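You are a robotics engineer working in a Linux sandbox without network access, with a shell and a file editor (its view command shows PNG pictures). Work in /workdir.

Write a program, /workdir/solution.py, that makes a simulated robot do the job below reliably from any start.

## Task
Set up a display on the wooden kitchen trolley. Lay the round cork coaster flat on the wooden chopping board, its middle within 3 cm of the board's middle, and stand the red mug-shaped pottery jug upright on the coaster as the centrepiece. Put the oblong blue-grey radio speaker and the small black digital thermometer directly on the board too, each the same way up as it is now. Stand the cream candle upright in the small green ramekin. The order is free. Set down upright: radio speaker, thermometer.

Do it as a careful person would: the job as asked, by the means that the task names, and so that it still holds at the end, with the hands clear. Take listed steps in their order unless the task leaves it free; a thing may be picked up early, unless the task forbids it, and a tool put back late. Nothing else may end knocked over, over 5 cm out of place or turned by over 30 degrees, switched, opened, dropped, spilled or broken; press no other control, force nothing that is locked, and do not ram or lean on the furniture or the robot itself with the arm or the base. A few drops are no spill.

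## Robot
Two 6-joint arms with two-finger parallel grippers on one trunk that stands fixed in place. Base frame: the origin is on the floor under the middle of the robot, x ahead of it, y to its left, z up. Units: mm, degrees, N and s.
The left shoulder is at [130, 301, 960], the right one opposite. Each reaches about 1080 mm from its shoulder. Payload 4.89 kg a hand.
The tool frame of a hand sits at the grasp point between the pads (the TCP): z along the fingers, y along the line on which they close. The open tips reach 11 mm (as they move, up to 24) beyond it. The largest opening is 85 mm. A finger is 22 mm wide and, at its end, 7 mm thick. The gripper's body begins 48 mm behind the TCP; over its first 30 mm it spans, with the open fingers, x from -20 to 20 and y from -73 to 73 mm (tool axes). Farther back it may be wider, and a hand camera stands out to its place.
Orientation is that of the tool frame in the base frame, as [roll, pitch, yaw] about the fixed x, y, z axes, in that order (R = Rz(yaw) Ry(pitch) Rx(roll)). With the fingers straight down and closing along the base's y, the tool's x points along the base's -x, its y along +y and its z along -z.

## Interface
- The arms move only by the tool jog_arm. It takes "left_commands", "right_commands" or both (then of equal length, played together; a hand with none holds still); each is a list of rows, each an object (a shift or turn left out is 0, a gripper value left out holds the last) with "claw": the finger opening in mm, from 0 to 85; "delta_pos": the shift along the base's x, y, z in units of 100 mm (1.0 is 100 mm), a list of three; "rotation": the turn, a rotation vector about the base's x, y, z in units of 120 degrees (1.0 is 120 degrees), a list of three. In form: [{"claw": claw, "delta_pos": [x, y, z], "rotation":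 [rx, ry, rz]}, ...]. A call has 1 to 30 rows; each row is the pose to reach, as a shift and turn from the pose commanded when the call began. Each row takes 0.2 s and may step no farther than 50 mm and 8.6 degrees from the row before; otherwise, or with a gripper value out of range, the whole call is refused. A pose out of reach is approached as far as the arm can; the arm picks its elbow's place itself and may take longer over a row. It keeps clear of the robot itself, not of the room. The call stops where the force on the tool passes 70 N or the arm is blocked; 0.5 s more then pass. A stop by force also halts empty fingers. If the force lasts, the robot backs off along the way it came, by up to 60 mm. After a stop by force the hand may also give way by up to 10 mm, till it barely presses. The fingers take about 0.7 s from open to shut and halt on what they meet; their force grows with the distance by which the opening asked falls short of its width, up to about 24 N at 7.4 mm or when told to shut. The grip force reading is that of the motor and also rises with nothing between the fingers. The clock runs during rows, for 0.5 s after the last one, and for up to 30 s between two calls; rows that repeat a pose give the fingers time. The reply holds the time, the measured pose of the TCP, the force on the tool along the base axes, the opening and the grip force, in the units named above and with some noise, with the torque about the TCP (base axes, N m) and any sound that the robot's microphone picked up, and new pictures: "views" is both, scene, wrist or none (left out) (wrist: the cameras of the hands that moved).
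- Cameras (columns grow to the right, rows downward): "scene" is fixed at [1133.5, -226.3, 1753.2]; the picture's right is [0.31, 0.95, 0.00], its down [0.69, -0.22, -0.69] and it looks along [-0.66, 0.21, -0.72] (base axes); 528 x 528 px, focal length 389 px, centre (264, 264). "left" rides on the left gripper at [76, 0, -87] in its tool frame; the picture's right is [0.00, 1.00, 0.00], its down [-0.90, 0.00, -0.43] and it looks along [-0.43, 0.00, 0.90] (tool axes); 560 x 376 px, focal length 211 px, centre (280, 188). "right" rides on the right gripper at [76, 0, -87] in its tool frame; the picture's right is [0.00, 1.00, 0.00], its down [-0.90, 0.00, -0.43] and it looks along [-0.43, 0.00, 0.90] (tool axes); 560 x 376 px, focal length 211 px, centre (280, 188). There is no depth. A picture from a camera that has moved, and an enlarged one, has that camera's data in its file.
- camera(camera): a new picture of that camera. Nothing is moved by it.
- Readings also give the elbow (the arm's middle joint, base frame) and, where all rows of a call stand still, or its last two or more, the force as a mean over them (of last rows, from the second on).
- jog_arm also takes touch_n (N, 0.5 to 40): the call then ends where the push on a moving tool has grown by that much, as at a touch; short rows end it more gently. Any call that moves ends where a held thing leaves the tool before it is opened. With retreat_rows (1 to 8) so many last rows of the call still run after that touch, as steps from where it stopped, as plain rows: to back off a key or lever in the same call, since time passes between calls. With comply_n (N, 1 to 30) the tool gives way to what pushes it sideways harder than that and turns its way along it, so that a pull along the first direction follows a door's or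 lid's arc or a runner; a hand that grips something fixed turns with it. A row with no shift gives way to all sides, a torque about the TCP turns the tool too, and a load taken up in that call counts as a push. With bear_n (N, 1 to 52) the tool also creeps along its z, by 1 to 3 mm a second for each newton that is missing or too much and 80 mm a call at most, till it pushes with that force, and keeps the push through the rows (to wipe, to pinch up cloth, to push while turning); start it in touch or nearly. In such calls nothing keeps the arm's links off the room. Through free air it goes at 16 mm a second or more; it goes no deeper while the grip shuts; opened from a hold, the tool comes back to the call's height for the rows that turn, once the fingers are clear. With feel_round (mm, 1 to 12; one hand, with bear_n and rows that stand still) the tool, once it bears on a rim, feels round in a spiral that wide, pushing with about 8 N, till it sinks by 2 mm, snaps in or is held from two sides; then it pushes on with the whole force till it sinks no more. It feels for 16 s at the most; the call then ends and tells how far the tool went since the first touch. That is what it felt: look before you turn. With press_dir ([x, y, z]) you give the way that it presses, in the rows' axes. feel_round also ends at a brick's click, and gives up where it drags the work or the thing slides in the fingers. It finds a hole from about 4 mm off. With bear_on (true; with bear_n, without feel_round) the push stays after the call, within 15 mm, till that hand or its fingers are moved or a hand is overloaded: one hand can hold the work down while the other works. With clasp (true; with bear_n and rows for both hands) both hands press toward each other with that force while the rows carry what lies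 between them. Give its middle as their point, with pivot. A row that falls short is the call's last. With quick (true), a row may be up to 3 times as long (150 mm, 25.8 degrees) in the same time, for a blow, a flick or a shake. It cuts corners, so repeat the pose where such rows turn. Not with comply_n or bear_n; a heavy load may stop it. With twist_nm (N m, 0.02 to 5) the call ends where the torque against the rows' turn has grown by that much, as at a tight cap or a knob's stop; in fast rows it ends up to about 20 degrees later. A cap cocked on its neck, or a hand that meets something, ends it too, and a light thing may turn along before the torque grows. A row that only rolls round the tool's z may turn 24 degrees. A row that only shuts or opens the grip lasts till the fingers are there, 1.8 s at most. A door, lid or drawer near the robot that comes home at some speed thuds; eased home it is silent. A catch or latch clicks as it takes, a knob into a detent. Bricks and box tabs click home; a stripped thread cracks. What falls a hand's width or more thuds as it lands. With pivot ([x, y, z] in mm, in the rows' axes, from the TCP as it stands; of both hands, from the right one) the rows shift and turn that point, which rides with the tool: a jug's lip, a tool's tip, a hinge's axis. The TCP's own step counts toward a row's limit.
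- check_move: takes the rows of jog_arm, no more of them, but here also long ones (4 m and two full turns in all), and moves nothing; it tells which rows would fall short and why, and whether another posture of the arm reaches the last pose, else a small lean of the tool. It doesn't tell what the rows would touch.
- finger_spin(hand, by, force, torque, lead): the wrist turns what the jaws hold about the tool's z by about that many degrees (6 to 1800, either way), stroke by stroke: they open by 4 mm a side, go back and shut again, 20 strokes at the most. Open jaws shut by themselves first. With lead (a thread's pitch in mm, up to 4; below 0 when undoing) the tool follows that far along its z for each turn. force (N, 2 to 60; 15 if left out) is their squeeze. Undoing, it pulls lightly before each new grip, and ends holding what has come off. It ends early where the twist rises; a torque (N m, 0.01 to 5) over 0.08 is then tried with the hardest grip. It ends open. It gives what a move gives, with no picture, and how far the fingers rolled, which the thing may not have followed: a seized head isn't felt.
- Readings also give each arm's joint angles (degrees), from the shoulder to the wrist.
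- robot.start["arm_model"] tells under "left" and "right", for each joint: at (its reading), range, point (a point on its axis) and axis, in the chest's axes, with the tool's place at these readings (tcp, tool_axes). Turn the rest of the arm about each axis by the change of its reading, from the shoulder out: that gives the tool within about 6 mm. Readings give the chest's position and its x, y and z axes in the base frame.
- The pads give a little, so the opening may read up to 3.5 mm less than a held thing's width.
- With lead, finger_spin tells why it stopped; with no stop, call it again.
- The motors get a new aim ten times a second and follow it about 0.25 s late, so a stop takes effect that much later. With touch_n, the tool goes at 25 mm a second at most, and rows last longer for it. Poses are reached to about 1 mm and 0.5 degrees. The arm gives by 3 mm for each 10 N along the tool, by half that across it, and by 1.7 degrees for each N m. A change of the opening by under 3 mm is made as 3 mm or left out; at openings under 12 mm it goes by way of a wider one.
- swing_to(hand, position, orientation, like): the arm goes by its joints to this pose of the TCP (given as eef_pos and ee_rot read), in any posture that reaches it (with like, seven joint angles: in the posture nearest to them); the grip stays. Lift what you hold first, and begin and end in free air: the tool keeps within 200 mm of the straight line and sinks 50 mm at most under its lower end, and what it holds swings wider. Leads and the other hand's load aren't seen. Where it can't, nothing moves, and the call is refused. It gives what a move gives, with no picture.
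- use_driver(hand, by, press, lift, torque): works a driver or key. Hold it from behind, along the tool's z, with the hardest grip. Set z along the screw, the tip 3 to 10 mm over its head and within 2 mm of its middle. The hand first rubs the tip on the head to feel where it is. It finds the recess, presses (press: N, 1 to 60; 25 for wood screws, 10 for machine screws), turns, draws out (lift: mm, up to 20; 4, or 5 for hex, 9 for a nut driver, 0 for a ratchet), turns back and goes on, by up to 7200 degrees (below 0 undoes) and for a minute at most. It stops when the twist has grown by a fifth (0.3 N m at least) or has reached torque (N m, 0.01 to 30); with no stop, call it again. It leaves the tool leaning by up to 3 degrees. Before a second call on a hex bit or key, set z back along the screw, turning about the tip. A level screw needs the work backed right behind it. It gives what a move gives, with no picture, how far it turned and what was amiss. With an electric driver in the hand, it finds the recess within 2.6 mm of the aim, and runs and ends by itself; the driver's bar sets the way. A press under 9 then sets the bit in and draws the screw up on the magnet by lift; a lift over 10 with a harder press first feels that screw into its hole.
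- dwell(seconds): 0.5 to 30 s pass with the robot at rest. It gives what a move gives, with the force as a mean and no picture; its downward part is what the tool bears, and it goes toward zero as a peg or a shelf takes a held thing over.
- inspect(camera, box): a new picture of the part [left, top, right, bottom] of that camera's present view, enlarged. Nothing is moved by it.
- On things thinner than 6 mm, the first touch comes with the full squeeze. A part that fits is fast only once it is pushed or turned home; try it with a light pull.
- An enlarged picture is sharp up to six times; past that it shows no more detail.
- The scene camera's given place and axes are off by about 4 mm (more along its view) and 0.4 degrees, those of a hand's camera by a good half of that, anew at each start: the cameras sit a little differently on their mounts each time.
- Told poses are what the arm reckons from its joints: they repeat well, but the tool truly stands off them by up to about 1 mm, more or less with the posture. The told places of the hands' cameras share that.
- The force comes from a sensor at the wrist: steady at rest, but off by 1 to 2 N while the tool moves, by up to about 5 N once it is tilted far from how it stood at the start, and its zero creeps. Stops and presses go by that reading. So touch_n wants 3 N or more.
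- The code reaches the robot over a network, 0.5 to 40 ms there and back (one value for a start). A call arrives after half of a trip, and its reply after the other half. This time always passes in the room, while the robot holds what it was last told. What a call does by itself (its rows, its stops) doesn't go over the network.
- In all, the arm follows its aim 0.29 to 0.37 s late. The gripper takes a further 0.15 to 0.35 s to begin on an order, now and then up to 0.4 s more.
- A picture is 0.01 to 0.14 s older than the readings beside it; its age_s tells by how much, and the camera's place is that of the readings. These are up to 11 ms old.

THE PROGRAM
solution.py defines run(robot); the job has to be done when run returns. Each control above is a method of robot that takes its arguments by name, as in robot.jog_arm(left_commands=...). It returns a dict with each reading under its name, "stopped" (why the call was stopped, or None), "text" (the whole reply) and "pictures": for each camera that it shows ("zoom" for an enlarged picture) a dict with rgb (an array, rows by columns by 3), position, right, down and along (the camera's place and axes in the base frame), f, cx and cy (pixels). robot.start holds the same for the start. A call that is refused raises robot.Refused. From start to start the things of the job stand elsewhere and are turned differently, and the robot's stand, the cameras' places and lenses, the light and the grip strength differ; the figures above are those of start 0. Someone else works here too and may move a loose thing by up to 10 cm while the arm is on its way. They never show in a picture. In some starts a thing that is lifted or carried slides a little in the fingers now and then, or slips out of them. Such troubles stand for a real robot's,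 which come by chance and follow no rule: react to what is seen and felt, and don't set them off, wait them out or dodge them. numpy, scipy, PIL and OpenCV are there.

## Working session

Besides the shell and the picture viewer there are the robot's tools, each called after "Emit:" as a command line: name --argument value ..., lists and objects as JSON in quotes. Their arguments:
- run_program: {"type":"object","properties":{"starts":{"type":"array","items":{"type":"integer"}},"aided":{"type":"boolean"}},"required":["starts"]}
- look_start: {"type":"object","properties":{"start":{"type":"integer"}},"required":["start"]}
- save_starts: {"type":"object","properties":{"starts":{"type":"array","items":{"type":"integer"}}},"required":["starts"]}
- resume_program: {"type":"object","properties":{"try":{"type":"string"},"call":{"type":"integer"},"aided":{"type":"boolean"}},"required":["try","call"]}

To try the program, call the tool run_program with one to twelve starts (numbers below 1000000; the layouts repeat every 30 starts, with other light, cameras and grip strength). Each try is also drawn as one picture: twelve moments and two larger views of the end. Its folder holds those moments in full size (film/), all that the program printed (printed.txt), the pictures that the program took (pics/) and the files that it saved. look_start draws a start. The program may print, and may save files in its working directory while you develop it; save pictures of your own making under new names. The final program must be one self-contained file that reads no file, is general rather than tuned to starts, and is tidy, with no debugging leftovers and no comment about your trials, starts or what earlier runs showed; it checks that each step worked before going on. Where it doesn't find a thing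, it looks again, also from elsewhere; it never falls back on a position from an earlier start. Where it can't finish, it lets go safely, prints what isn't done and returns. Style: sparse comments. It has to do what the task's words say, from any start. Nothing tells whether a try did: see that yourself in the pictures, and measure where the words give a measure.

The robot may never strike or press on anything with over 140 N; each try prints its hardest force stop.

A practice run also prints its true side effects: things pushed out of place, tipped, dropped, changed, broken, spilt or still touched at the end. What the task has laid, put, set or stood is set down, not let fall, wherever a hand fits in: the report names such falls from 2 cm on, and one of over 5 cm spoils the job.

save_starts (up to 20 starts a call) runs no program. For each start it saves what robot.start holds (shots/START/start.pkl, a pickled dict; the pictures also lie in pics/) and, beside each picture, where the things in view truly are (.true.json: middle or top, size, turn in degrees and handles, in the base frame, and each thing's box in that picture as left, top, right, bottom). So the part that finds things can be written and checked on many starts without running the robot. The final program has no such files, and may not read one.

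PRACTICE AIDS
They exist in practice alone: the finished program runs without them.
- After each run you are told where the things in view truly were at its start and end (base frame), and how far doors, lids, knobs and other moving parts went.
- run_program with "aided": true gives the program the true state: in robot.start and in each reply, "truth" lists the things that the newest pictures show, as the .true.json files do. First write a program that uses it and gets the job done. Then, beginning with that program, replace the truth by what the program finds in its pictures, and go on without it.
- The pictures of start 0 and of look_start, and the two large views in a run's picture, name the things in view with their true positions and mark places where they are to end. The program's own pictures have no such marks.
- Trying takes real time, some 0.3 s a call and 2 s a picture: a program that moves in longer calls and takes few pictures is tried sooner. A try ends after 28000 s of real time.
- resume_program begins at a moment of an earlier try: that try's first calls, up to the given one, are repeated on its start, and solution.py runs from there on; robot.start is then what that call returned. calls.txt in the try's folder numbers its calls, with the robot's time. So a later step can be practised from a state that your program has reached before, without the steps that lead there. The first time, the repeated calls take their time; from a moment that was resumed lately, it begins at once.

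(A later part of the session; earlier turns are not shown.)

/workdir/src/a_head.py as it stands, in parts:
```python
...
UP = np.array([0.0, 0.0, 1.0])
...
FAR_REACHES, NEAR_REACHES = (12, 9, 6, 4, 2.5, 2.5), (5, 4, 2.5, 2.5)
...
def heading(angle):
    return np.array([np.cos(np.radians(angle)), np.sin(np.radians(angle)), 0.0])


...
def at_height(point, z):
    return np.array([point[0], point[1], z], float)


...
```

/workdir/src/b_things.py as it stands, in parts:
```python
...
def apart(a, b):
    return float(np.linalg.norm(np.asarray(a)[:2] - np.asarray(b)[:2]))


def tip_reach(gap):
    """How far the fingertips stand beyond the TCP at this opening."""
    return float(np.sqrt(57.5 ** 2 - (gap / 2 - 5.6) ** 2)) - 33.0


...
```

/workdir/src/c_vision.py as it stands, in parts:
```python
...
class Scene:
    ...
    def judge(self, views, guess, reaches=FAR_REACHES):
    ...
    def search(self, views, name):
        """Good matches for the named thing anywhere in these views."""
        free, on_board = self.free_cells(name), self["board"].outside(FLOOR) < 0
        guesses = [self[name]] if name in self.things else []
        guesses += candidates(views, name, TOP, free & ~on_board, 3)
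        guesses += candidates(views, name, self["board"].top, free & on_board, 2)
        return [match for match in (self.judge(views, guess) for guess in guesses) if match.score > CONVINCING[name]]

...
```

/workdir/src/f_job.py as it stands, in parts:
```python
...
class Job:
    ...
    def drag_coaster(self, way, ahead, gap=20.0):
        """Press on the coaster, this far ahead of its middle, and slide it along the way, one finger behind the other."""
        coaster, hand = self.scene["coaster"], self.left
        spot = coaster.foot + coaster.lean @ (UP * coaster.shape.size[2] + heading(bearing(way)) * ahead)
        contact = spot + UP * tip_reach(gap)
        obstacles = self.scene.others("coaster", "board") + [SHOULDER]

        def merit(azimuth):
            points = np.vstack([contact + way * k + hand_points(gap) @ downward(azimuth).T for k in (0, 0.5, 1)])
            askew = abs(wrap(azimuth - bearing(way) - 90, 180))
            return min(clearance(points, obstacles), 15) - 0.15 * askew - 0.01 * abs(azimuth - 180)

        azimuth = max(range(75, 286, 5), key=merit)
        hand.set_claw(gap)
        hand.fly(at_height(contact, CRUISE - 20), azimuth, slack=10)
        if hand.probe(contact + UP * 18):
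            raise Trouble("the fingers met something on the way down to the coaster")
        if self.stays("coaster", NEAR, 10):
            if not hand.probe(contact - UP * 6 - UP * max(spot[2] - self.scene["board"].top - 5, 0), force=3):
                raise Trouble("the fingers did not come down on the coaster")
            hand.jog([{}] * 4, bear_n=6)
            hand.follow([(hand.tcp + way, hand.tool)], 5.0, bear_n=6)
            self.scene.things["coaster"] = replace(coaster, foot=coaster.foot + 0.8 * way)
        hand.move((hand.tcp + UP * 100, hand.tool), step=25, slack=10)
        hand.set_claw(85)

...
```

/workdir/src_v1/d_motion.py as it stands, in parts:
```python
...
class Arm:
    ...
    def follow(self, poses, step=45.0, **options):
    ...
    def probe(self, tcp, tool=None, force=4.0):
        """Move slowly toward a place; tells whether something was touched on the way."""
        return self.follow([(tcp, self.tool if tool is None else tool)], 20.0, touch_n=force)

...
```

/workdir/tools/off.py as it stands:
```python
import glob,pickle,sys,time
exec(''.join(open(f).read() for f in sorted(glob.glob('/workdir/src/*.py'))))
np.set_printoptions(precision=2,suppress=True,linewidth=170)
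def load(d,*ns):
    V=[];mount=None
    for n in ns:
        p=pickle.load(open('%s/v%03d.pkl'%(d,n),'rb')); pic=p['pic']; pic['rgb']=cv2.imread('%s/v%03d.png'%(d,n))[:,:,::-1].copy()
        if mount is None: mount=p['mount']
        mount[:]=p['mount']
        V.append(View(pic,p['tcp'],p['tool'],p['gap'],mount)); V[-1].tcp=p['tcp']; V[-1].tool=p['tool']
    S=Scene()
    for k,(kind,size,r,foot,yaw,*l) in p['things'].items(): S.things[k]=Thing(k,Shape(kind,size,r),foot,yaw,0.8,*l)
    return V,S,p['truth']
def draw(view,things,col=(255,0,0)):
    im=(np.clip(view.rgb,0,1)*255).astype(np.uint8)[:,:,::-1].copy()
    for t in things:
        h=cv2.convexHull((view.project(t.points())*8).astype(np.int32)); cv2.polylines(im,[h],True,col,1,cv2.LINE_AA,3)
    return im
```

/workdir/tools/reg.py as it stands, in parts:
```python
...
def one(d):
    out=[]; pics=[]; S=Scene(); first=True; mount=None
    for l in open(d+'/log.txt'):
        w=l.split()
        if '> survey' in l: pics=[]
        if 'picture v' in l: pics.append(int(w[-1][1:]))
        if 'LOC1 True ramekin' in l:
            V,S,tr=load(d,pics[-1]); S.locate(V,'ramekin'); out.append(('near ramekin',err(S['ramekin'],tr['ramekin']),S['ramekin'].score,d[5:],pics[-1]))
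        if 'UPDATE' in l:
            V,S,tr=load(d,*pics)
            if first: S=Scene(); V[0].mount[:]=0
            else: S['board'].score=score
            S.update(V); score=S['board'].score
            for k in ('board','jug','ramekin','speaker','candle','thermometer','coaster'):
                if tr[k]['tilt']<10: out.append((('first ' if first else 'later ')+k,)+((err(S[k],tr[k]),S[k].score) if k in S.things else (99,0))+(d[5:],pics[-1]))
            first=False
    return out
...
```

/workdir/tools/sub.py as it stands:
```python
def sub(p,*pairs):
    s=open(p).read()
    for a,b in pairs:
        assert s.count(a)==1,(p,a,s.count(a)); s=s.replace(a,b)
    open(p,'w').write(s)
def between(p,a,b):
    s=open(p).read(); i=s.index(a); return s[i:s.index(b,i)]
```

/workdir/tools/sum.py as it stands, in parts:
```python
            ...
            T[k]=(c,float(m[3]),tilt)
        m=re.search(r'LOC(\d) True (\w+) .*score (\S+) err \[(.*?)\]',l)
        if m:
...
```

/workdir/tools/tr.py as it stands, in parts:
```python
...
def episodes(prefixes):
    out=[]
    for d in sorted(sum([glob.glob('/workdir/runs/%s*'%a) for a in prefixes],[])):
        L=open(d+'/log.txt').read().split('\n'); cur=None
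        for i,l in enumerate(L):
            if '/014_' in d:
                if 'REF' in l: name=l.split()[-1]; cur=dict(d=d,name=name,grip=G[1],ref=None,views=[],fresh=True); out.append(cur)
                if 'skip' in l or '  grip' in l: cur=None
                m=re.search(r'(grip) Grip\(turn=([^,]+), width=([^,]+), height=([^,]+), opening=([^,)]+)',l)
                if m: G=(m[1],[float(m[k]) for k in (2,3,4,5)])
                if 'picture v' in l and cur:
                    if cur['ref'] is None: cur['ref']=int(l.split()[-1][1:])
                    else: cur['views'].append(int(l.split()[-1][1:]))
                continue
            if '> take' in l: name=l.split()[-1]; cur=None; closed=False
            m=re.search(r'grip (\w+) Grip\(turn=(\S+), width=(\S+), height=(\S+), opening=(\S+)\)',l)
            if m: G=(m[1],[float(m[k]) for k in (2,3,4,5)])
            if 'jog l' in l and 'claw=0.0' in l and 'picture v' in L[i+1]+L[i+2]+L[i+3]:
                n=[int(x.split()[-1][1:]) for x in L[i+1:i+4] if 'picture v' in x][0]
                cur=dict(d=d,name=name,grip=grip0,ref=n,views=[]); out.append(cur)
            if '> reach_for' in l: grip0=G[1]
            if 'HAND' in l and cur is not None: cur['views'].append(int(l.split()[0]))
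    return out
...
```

```bash
cd /workdir && python3 - <<'EOF'
exec(open('tools/sub.py').read())
sub('src/f_job.py',
('''            if not hand.probe(contact - UP * 6 - UP * max(spot[2] - self.scene["board"].top - 5, 0), force=3):
''','''            level = min(spot[2], self.scene["board"].top + coaster.shape.size[2])
            if not hand.probe(at_height(contact, level + tip_reach(gap) - 6), force=3):
'''),
('''            hand.follow([(hand.tcp + way, hand.tool)], 5.0, bear_n=6)
''','''            hand.follow([(hand.tcp + way, hand.tool)], 5.0, bear_n=6)
            hand.follow([(hand.tcp + UP * 10, hand.tool)])
'''))
import glob,re,numpy as np
R={}
for d in sorted(glob.glob('runs/01[567]*')):
    ctx=''
    for l in open(d+'/log.txt'):
        if '> survey' in l: ctx='survey'
        if '> reach_for' in l: ctx='cruise'
        if '> hover' in l: ctx='hover'
        if '> drag' in l: ctx='drag'
        if '> pinch' in l: ctx='pinch'
        if '> carry' in l: ctx='base'
        m=re.search(r'LOC(\d) True (\w+) .*score (\S+) err \[(.*?)\]',l)
        if m:
            R.setdefault((m[2],ctx),[]).append((float(m[3]),d[5:]+':'+l.split()[0]))
            if ctx=='cruise': ctx='near'
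for k,v in sorted(R.items()):
    v.sort(); print(k,len(v),'median %.2f'%v[len(v)//2][0],' '.join('%.2f %s'%x for x in v[:4]))
EOF
cat tools/t8.py; cat tools/reg.py
```

```text
('candle', 'cruise') 31 median 0.77 0.66 017_start27:16 0.69 017_start41:16 0.70 017_start36:16 0.73 015_start4:16
('candle', 'near') 31 median 0.62 0.42 017_start27:19 0.44 015_start7:19 0.45 015_start4:19 0.48 016_start18:19
('candle', 'survey') 185 median 0.65 0.36 017_start26:273 0.37 017_start26:105 0.37 017_start26:165 0.37 017_start26:227
('coaster', 'base') 30 median 0.69 0.62 016_start24:253 0.64 017_start29:243 0.67 015_start7:239 0.67 016_start16:243
('coaster', 'drag') 61 median 0.74 0.58 016_start19:66 0.59 016_start24:55 0.59 017_start69:66 0.60 015_start4:61
('coaster', 'hover') 121 median 0.86 0.57 016_start23:58 0.59 015_start3:64 0.59 016_start23:69 0.70 016_start15:63
('coaster', 'pinch') 30 median 0.75 0.48 016_start14:84 0.60 016_start23:74 0.67 016_start15:79 0.68 017_start69:78
('coaster', 'survey') 185 median 0.92 0.65 015_start4:294 0.66 015_start3:252 0.66 016_start17:245 0.66 016_start20:250
('jug', 'cruise') 36 median 0.73 0.57 017_start27:236 0.63 017_start35:201 0.66 016_start15:208 0.68 015_start4:249
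('jug', 'near') 33 median 0.75 0.65 017_start41:224 0.66 015_start4:252 0.67 016_start15:211 0.68 016_start19:223
('jug', 'survey') 185 median 0.73 0.65 016_start22:258 0.66 017_start42:244 0.67 016_start13:261 0.67 016_start14:258
('ramekin', 'base') 33 median 0.88 0.75 015_start4:44 0.79 016_start22:42 0.79 016_start24:38 0.80 015_start2:34
('ramekin', 'survey') 185 median 0.68 0.41 015_start4:246 0.43 015_start4:104 0.43 015_start4:142 0.43 015_start4:55
('speaker', 'cruise') 30 median 0.87 0.80 016_start18:153 0.81 016_start22:161 0.81 017_start69:159 0.84 016_start17:156
('speaker', 'near') 30 median 0.81 0.75 015_start8:172 0.75 016_start18:156 0.75 016_start22:164 0.76 016_start14:170
('speaker', 'survey') 185 median 0.73 0.60 016_start20:51 0.63 015_start4:55 0.63 016_start20:158 0.63 017_start26:13
('thermometer', 'cruise') 32 median 0.95 0.64 017_start28:117 0.64 017_start35:97 0.70 015_start2:97 0.74 015_start1:105
('thermometer', 'near') 32 median 0.94 0.68 017_start35:100 0.70 017_start28:120 0.77 015_start2:100 0.82 016_start24:112
('thermometer', 'survey') 185 median 0.66 0.32 015_start1:160 0.33 015_start1:212 0.33 015_start1:260 0.33 015_start7:204
exec(open('/workdir/tools/off.py').read())
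ims=[]
for a in sys.argv[1:]:
    d,n=a.split(':'); (v,),S,tr=load('runs/'+d,int(n))
    ims.append(draw(v,[t for k,t in S.things.items() if k not in('trolley','board','tin','onion')]))
    cv2.putText(ims[-1],a,(4,16),0,0.5,(0,0,255),1)
h=max(i.shape[0] for i in ims); w=max(i.shape[1] for i in ims); c=min(3,len(ims))
out=np.zeros((h*((len(ims)+c-1)//c),w*c,3),np.uint8)
for k,i in enumerate(ims): out[k//c*h:k//c*h+i.shape[0],k%c*w:k%c*w+i.shape[1]]=i
cv2.imwrite('out/a.png',out)
"""replay surveys offline: reg.py 'patch code' runprefix..."""
exec(open('/workdir/tools/off.py').read())
import multiprocessing as mp; cv2.setNumThreads(1)
exec(sys.argv[1])
def err(t,g):
    c=np.array(g['centre'],float)
    if t.name=='jug': c-=21*heading(g['yaw'])
    return apart(t.foot,c)
def one(d):
    out=[]; pics=[]; S=Scene(); first=True; mount=None
    for l in open(d+'/log.txt'):
        w=l.split()
        if '> survey' in l: pics=[]
        if 'picture v' in l: pics.append(int(w[-1][1:]))
        if 'LOC1 True ramekin' in l:
            V,S,tr=load(d,pics[-1]); S.locate(V,'ramekin'); out.append(('near ramekin',err(S['ramekin'],tr['ramekin']),S['ramekin'].score,d[5:],pics[-1]))
        if 'UPDATE' in l:
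            V,S,tr=load(d,*pics)
            if first: S=Scene(); V[0].mount[:]=0
            else: S['board'].score=score
            S.update(V); score=S['board'].score
            for k in ('board','jug','ramekin','speaker','candle','thermometer','coaster'):
                if tr[k]['tilt']<10: out.append((('first ' if first else 'later ')+k,)+((err(S[k],tr[k]),S[k].score) if k in S.things else (99,0))+(d[5:],pics[-1]))
            first=False
    return out
with mp.Pool(2) as P: R=sum(P.map(one,sorted(sum([glob.glob('runs/%s*'%a) for a in sys.argv[2:]],[]))),[])
for k in sorted({r[0] for r in R}):
    r=[x for x in R if x[0]==k]; e=max(r,key=lambda x:x[1]); s=min(r,key=lambda x:x[2])
    print('%-18s n=%3d err med %.1f max %.1f (%s:%d) score med %.2f min %.2f (%s:%d)'%(k,len(r),np.median([x[1] for x in r]),e[1],*e[3:],np.median([x[2] for x in r]),*s[2:]))
```

```bash
cd /workdir && python3 tools/t8.py 017_start26:273 017_start26:271 017_start27:19 015_start1:160 015_start1:158 015_start4:246; grep -h "search.*thermo\|LOC. .* thermo" runs/015_start1/log.txt runs/015_start7/log.txt | cut -c1-110 | head -30; time python3 tools/reg.py '' 016 017
```

```text
 13   23.8     search thermometer -> thermometer  [327.3 402.  900. ] yaw 154 score 0.63 err [-1.7 -2. ] 1
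 13   23.8   LOC4 True thermometer  [327.3 402.  900. ] yaw 154 score 0.63 err [-1.7 -2. ] 1
 53   93.7   LOC2 True thermometer  [327.8 401.5 900. ] yaw 152 score 0.72 err [-1.2 -2.5] -1
102  196.9   LOC2 True thermometer  [327.8 401.7 900. ] yaw 152 score 0.72 err [-1.2 -2.3] -1
105  203.0   LOC1 True thermometer  [328.4 402.  900. ] yaw 153 score 0.74 err [-0.6 -2. ] -0
108  208.7   LOC1 True thermometer  [328.5 402.5 900. ] yaw 153 score 0.85 err [-0.5 -1.5] -0
160  272.7     search thermometer -> thermometer  [650.8 143.4 918. ] yaw 98 score 0.32 err [-0.2 -2.6] 2
160  272.7   LOC2 True thermometer  [650.8 143.5 918. ] yaw 98 score 0.32 err [-0.2 -2.5] 2
212  344.3     search thermometer -> thermometer  [650.8 143.3 918. ] yaw 98 score 0.33 err [-1.2 -2.7] 2
212  344.3   LOC2 True thermometer  [650.8 143.3 918. ] yaw 98 score 0.33 err [-1.2 -2.7] 2
260  408.7     search thermometer -> thermometer  [650.7 143.5 918. ] yaw 98 score 0.34 err [-1.3 -2.5] 2
260  408.7   LOC2 True thermometer  [650.7 143.4 918. ] yaw 98 score 0.33 err [-1.3 -2.6] 2
 13   23.3     search thermometer -> thermometer  [409.  413.9 900. ] yaw 127 score 0.69 err [-0.   1.9] 1
 13   23.3   LOC4 True thermometer  [409.  413.9 900. ] yaw 127 score 0.69 err [-0.   1.9] 1
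 49   89.8   LOC2 True thermometer  [409.6 412.8 900. ] yaw 125 score 0.65 err [0.6 0.8] -1
 98  193.3   LOC2 True thermometer  [409.3 413.1 900. ] yaw 126 score 0.67 err [0.3 1.1] -0
101  199.7   LOC1 True thermometer  [408.9 413.  900. ] yaw 125 score 1.00 err [-0.1  1. ] -1
104  205.3   LOC1 True thermometer  [409.2 412.7 900. ] yaw 126 score 0.97 err [0.2 0.7] -0
154  268.8     search thermometer -> thermometer  [693.4 108.7 918. ] yaw 91 score 0.38 err [-0.6  1.7] 2
154  268.8   LOC2 True thermometer  [693.3 108.7 918. ] yaw 91 score 0.38 err [-0.7  1.7] 2
204  338.0     search thermometer -> thermometer  [694.1 108.  918. ] yaw 91 score 0.34 err [0.1 1. ] 2
204  338.0   LOC2 True thermometer  [694.1 107.9 918. ] yaw 91 score 0.33 err [0.1 0.9] 2
250  400.1     search thermometer -> thermometer  [694.  108.5 918. ] yaw 91 score 0.38 err [-0.   1.5] 2
250  400.1   LOC2 True thermometer  [694.  108.5 918. ] yaw 91 score 0.38 err [-0.   1.5] 2
first board        n= 24 err med 1.9 max 3.2 (016_start15:13) score med 0.92 min 0.90 (016_start24:13)
first candle       n= 24 err med 2.0 max 3.9 (016_start24:13) score med 0.64 min 0.51 (017_start25:13)
first coaster      n= 24 err med 2.0 max 4.2 (016_start24:13) score med 0.85 min 0.76 (016_start20:13)
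first jug          n= 24 err med 2.1 max 5.0 (016_start15:13) score med 0.70 min 0.68 (017_start29:13)
first ramekin      n= 24 err med 1.8 max 4.4 (016_start24:13) score med 0.97 min 0.92 (017_start35:13)
first speaker      n= 24 err med 2.4 max 4.5 (016_start24:13) score med 0.71 min 0.63 (017_start26:13)
first thermometer  n= 24 err med 1.6 max 3.4 (016_start19:13) score med 0.68 min 0.57 (016_start16:13)
later board        n=124 err med 2.0 max 3.4 (016_start15:50) score med 0.93 min 0.88 (017_start42:244)
later candle       n=124 err med 2.7 max 5.5 (016_start15:99) score med 0.71 min 0.36 (017_start26:273)
later coaster      n=124 err med 1.9 max 4.6 (016_start24:49) score med 0.93 min 0.66 (016_start20:250)
later jug          n=124 err med 2.2 max 4.8 (016_start15:99) score med 0.74 min 0.65 (016_start22:258)
later ramekin      n=124 err med 2.2 max 4.2 (016_start15:99) score med 0.68 min 0.58 (016_start18:202)
later speaker      n=124 err med 2.3 max 4.6 (016_start24:106) score med 0.74 min 0.60 (016_start20:51)
later thermometer  n=124 err med 1.8 max 4.4 (017_start27:129) score med 0.67 min 0.51 (017_start35:198)
near ramekin       n= 25 err med 1.9 max 3.7 (016_start24:38) score med 0.88 min 0.79 (016_start22:42)
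real	6m12.063s
user	12m1.682s
sys	0m4.367s
```

View /workdir/out/a.png

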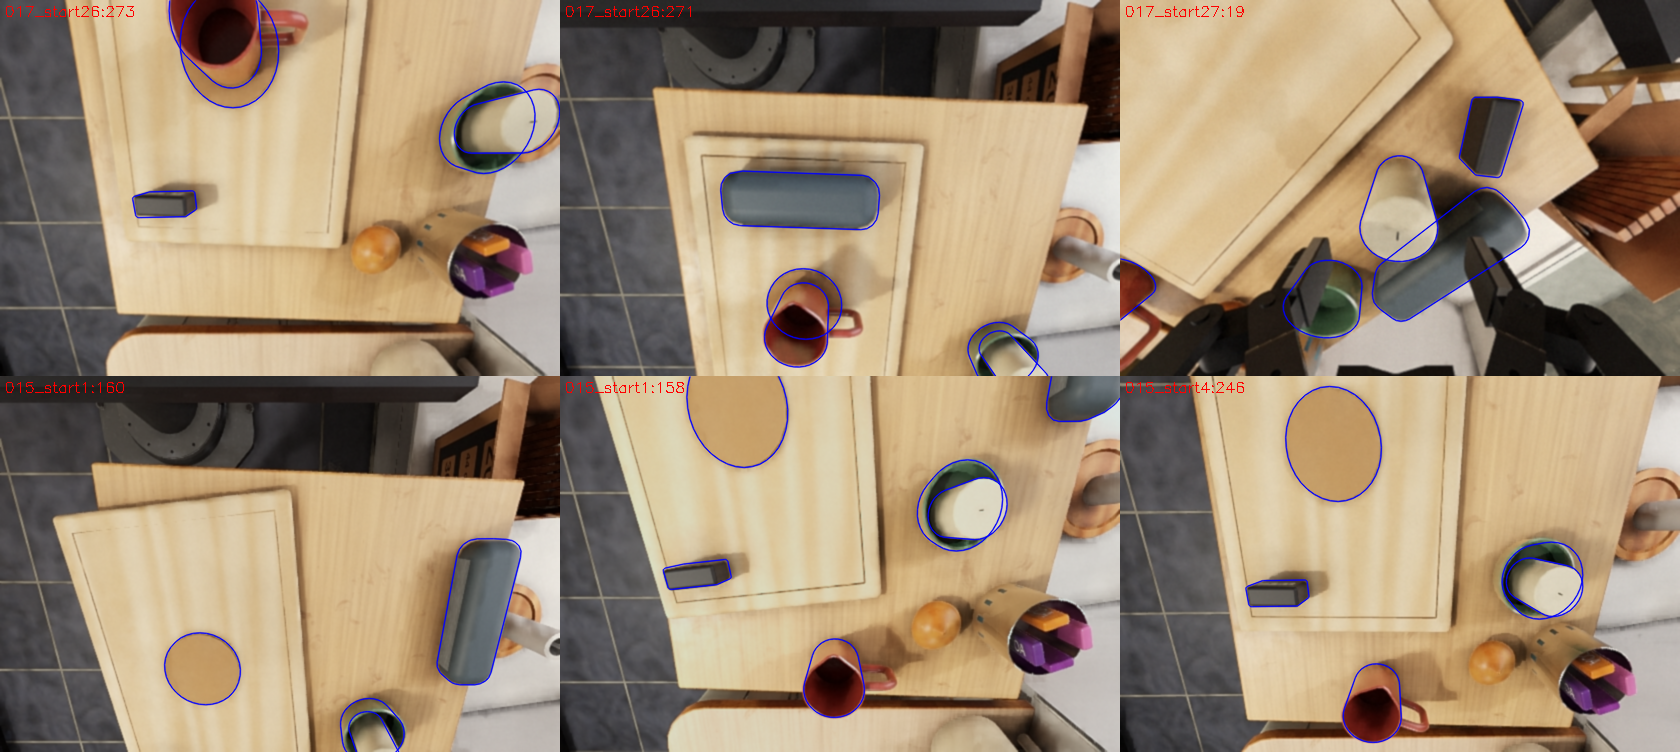

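```bash
cd /workdir && cat > tools/fa.py <<'EOF'
exec(open('/workdir/tools/off.py').read())
import multiprocessing as mp,re; cv2.setNumThreads(1)
def one(d):
    out=[]; rng=np.random.default_rng(1)
    for l in open(d+'/log.txt'):
        m=re.search(r'LOC1 True (\w+)',l)
        if not m: continue
        name=m[1]; V,S,tr=load(d,int(l.split()[0])); t=S[name]
        for k in range(5):
            g=replace(t,foot=t.foot+heading(rng.uniform(0,360))*rng.uniform(15,100))
            r=S.judge(V,g,NEAR_REACHES)
            if apart(r.foot,t.foot)>10: out.append((name,r.score,apart(r.foot,t.foot),d[5:]+':'+l.split()[0]))
    return out
with mp.Pool(2) as P: R=sum(P.map(one,sorted(glob.glob('runs/01[67]*'))),[])
for k in sorted({r[0] for r in R}):
    r=sorted([x for x in R if x[0]==k],key=lambda x:-x[1]); print(k,len(r),' '.join('%.2f(%.0fmm %s)'%x[1:] for x in r[:4]))
EOF
time python3 tools/fa.py
```

```text
candle 245 0.23(12mm 016_start15:17) 0.21(38mm 016_start24:19) 0.19(14mm 016_start13:17) 0.18(14mm 017_start26:17)
coaster 898 0.28(13mm 016_start20:53) 0.28(14mm 017_start26:58) 0.28(13mm 016_start14:57) 0.27(15mm 017_start29:53)
jug 285 0.65(30mm 017_start35:201) 0.24(32mm 016_start19:261) 0.17(23mm 016_start15:208) 0.14(40mm 016_start19:229)
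ramekin 125 0.20(27mm 016_start17:37) 0.20(34mm 016_start16:52) 0.20(21mm 017_start30:97) 0.18(38mm 016_start23:34)
speaker 240 0.60(21mm 016_start24:161) 0.55(33mm 016_start23:97) 0.50(19mm 017_start27:186) 0.47(39mm 017_start30:225)
thermometer 250 0.62(14mm 017_start41:124) 0.54(22mm 017_start36:104) 0.47(20mm 017_start42:100) 0.45(17mm 016_start20:106)
real	0m34.871s
user	1m7.751s
sys	0m0.474s
```

```bash
cd /workdir && grep "^20[0-7] " runs/017_start35/log.txt | cut -c1-150; python3 - <<'EOF'
exec(open('/workdir/tools/off.py').read())
V,S,tr=load('runs/017_start35',201); t=S['jug']; print(t.foot,tr['jug']['centre'])
rng=np.random.default_rng(0); best=[]
for k in range(40):
    r=S.judge(V,replace(t,foot=t.foot+heading(rng.uniform(0,360))*rng.uniform(15,60)),NEAR_REACHES); best.append((r.score,r.foot.round()))
for b in sorted(best,key=lambda b:-b[0])[:8]: print(b)
EOF
```

```text
200  346.2   jog l 3  claw=85.0 [822.3, 248.9, 1075.4] [-179.9, 0.2, 138.1] F [0.1, -0.2, 0.2] T [0.02, 0.0, 0.02] gap 84.8  
201  346.2   picture v201
201  346.2     search jug -> jug  [814.3 277.4 900. ] yaw 93 score 0.63 err [ 1.3 -1.6] 3
201  346.2   LOC1 True jug  [814.3 277.4 900. ] yaw 93 score 0.63 err [ 1.3 -1.6] 3
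201  346.2   grip jug Grip(turn=45, width=69, height=72, opening=85) goal [561.6 206.1 923. ] 93
201  346.2 > reach_for jug 
202  348.6   jog l 6   [814.7, 277.1, 1075.2] [-179.9, 0.2, 138.1] F [-0.2, -0.7, -0.1] T [0.1, -0.02, 0.01] gap 84.8  
203  349.9   jog l 3  claw=85.0 [814.7, 277.1, 1075.2] [-179.9, 0.2, 138.1] F [0.0, -0.5, -0.3] T [0.08, 0.0, 0.01] gap 84.8  
204  349.9   picture v204
204  349.9   LOC1 True jug  [813.1 276.9 900. ] yaw 90 score 0.76 err [ 0.1 -2.1] 0
205  351.2   jog l 3   [812.9, 277.1, 1075.1] [179.9, -0.5, 135.0] F [0.2, 0.0, -0.1] T [0.0, 0.02, 0.03] gap 84.8  
206  353.6   jog l 4 {'touch_n': 4.0}  [812.8, 277.2, 1039.4] [-179.8, 0.1, 135.0] F [0.2, -0.2, 0.5] T [0.03, 0.02, 0.02] gap 84.8  
207  353.6   picture v207
207  353.6   LOC1 True jug  [813.7 277.7 900. ] yaw 93 score 0.74 err [ 0.7 -1.3] 3
[821.99 248.25 900.  ] [813.0, 300.0, 950.0]
(np.float32(0.64998275), array([815., 278., 900.]))
(np.float32(0.53879255), array([816., 274., 900.]))
(np.float32(0.26108468), array([806., 266., 900.]))
(np.float32(0.25773233), array([807., 266., 900.]))
(np.float32(0.25711465), array([807., 266., 900.]))
(np.float32(0.2420519), array([813., 293., 900.]))
(np.float32(0.23225509), array([825., 286., 900.]))
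(np.float32(0.10432817), array([796., 250., 900.]))
```

```bash
cd /workdir && cat tools/mk.sh && wc -l src/* && cat src/a_head.py src/b_things.py
```

```text
#!/bin/bash
# mk.sh dev [extra] | mk.sh final
cd /workdir
if [ "$1" = dev ]; then cat src/*.py tools/dev.py $2 > solution.py; else cat src/*.py > solution.py; fi
python3 -m py_compile solution.py && wc -l solution.py
   70 src/a_head.py
  130 src/b_things.py
  440 src/c_vision.py
   93 src/d_motion.py
  178 src/e_plan.py
  343 src/f_job.py
 1254 total
"""Set up a display on the kitchen trolley: coaster, jug, speaker and thermometer on the board, candle in the ramekin.

The left hand looks, drags and carries from above. The coaster is wider than the jaws, so it is dragged over the
trolley's front edge, where the right hand takes it by its faces. Units: mm, degrees, N.
"""
from dataclasses import dataclass, field, replace

import cv2
import numpy as np
from scipy.optimize import least_squares
from scipy.spatial.transform import Rotation

UP = np.array([0.0, 0.0, 1.0])
TOP = 900.0
GROOVE_INSET, RIM_INSET = 20.0, 3.0
RAMEKIN_FLOOR = 6.0
WOOD = np.array([215.0, 188.0, 145.0]) / 255
CELL = 2.0
GRID = np.stack(np.meshgrid(np.arange(160, 1000, CELL), np.arange(-100, 720, CELL), indexing="ij"), -1)
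FLOOR = np.dstack([GRID, np.zeros(GRID.shape[:2])])
EVERYWHERE = np.ones(GRID.shape[:2], bool)

ORDER = ("candle", "coaster", "thermometer", "speaker", "jug")
BASES = {"jug": "coaster", "candle": "ramekin"}
FAR_REACHES, NEAR_REACHES = (12, 9, 6, 4, 2.5, 2.5), (5, 4, 2.5, 2.5)
PLAUSIBLE = 0.33
CONVINCING = {"jug": 0.45, "ramekin": 0.45, "speaker": 0.45, "coaster": 0.5, "candle": 0.35, "thermometer": 0.35}

CRUISE = 1075.0
HEADROOM = 16.0
STRIDE = 28.0
PARK = np.array([450.0, -400.0, 1200.0])
SURVEY_HEIGHT = 1300.0
STATIONS = (((400, 305, 180), (680, 305, 180)), ((570, 200, 90), (570, 430, 270)),
            ((380, 130, 135), (420, 470, 225), (660, 130, 135), (660, 450, 225)))
WIDE, CLOSE, NEAR = (120, 0, 440, 215), (130, 60, 430, 262), (24, 0, 536, 344)
PALM_EDGE = np.array([37.0, 0.0, -62.0])
OVERHANG_INSET = 15.0
PINCH_AZIMUTH, PINCH_DEPTH = 68.0, 22.0


def heading(angle):
    return np.array([np.cos(np.radians(angle)), np.sin(np.radians(angle)), 0.0])


def bearing(v):
    return float(np.degrees(np.arctan2(v[1], v[0])))


def at_height(point, z):
    return np.array([point[0], point[1], z], float)


def wrap(angle, period=360.0):
    return (angle + period / 2) % period - period / 2


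def turn(axis, angle):
    return Rotation.from_rotvec(np.asarray(axis, float) * angle, degrees=True).as_matrix()


def ring(radius, z, n=36):
    a = np.linspace(0, 2 * np.pi, n, endpoint=False)
    return np.c_[radius * np.cos(a), radius * np.sin(a), np.full(n, float(z))]


def ramp(x, zero, one):
    return np.clip((x - zero) / (one - zero), 0, 1)


# ---------------------------------------------------------------- things

@dataclass(frozen=True)
class Shape:
    """A rounded box or an upright cylinder ("disc")."""
    kind: str
    size: tuple
    rounding: float = 0.0

    def points(self):
        x, _, z = self.size
        if self.kind == "disc":
            return np.vstack([ring(x / 2 - self.rounding, 0), ring(x / 2, z)])
        r = self.rounding
        ball = np.vstack([ring(np.cos(a), np.sin(a), 16) for a in np.radians(np.arange(-90, 91, 22.5))])
        core = np.array([[i, j, k] for i in (-1, 1) for j in (-1, 1) for k in (-1, 1)]) * (np.array(self.size) / 2 - r)
        return np.vstack([c + r * ball[(ball * c >= -1e-6).all(1)] for c in core]) + UP * z / 2


SHAPES = {
    "trolley": Shape("box", (555, 490, 0.1)),
    "board": Shape("box", (400, 274, 18), 2),
    "coaster": Shape("disc", (100, 100, 5)),
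    "jug": Shape("disc", (69, 69, 100), 2),
    "candle": Shape("disc", (50, 50, 100)),
    "ramekin": Shape("disc", (85, 85, 44), 4),
    "speaker": Shape("box", (170, 55, 62), 18),
    "thermometer": Shape("box", (56, 22, 55), 3),
    "tin": Shape("disc", (84, 84, 146)),
    "onion": Shape("disc", (62, 62, 62)),
}
POINTS = {}
HANDLE = np.array([[r, 0, z] for r, z in ((44, 90), (52, 90), (60, 90), (68, 86), (70, 72), (70, 58), (68, 44),
                                          (60, 34), (50, 32))], float)
WICK = np.vstack([ring(1.2, 97), ring(1.2, 112)])


@dataclass
class Thing:
    name: str
    shape: Shape
    foot: np.ndarray
    yaw: float = 0.0
    score: float = 0.0
    lean: np.ndarray = field(default_factory=lambda: np.eye(3))

    @property
    def axes(self):
        return self.lean @ turn(UP, self.yaw)

    @property
    def tilt(self):
        return float(np.degrees(np.arccos(np.clip(self.lean[2, 2], -1, 1))))

    @property
    def top(self):
        return self.foot[2] + self.shape.size[2]

    def world(self, local):
        return np.asarray(local, float) @ self.axes.T + self.foot

    def local(self, points):
        return (points - self.foot) @ self.axes

    def points(self):
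        if self.shape not in POINTS:
            POINTS[self.shape] = self.shape.points()
        return self.world(POINTS[self.shape])

    def marks(self):
        """Points whose outline shows best in pictures: the board's groove, the ramekin's rim, else the whole body."""
        corner = np.array(self.shape.size) * [0.5, 0.5, 1]
        if self.name == "board":
            return self.world((corner - [GROOVE_INSET, GROOVE_INSET, 0]) * [[1, 1, 1], [1, -1, 1], [-1, -1, 1], [-1, 1, 1]])
        return self.world(ring(corner[0] - RIM_INSET, corner[2])) if self.name == "ramekin" else self.points()

    def outside(self, points):
        """Signed distance of points from the footprint, seen from above."""
        p = ((points - self.foot) @ turn(UP, self.yaw))[..., :2]
        half = np.array(self.shape.size[:2]) / 2
        if self.shape.kind == "disc":
            return np.linalg.norm(p, axis=-1) - half[0]
        q = np.abs(p) - half
        return np.linalg.norm(np.maximum(q, 0), axis=-1) + np.minimum(q.max(-1), 0)

    def distance(self, points):
        """Signed distance of points from the column under the thing's top."""
        side, above = self.outside(points), points[..., 2] - self.top
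        return np.hypot(np.maximum(side, 0), np.maximum(above, 0)) + np.minimum(np.maximum(side, above), 0)

    def parts(self):
        if self.name != "jug":
            return [self]
        return [self, Thing("handle", Shape("box", (46, 12, 96)), self.world([53, 0, 0]), self.yaw)]

    def shifted(self, step):
        return replace(self, foot=self.foot + [step[0], step[1], 0], yaw=self.yaw + step[2] * (self.shape.kind != "disc"))

    def posed(self, foot, axes):
        lean = Rotation.align_vectors([axes[:, 2]], [UP])[0].as_matrix()
        return replace(self, foot=foot, yaw=bearing(lean.T @ axes[:, 0]), lean=lean)


SHOULDER = Thing("shoulder", Shape("disc", (130, 130, 135)), np.array([130.0, 301.0, TOP]))


def apart(a, b):
    return float(np.linalg.norm(np.asarray(a)[:2] - np.asarray(b)[:2]))


def tip_reach(gap):
    """How far the fingertips stand beyond the TCP at this opening."""
    return float(np.sqrt(57.5 ** 2 - (gap / 2 - 5.6) ** 2)) - 33.0


def hand_boxes(gap):
    """The hand as boxes (low corner, high corner) in the tool frame."""
    g, t = gap / 2, tip_reach(gap)
    finger = [((-11, g, t - 7), (11, g + 8, t)), ((-11, g, t - 38), (11, g + 14, t - 7)),
              ((-16, g, t - 54), (16, g + 30, t - 36)), ((-20, 10, -95), (20, 62 + gap / 8, t - 62))]
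    mirrored = [((a[0], -b[1], a[2]), (b[0], -a[1], b[2])) for a, b in finger]
    body = [((-38, -40, -150), (38, 40, -62)), ((-58, -17, -108), (-36, 17, -58)), ((60, -22, -112), (94, 22, -76))]
    return finger + mirrored + body


def box_points(low, high, step):
    axes = [np.linspace(a, b, max(2, int(np.ceil((b - a) / step)) + 1)) for a, b in zip(low, high)]
    return np.stack(np.meshgrid(*axes), -1).reshape(-1, 3)
```

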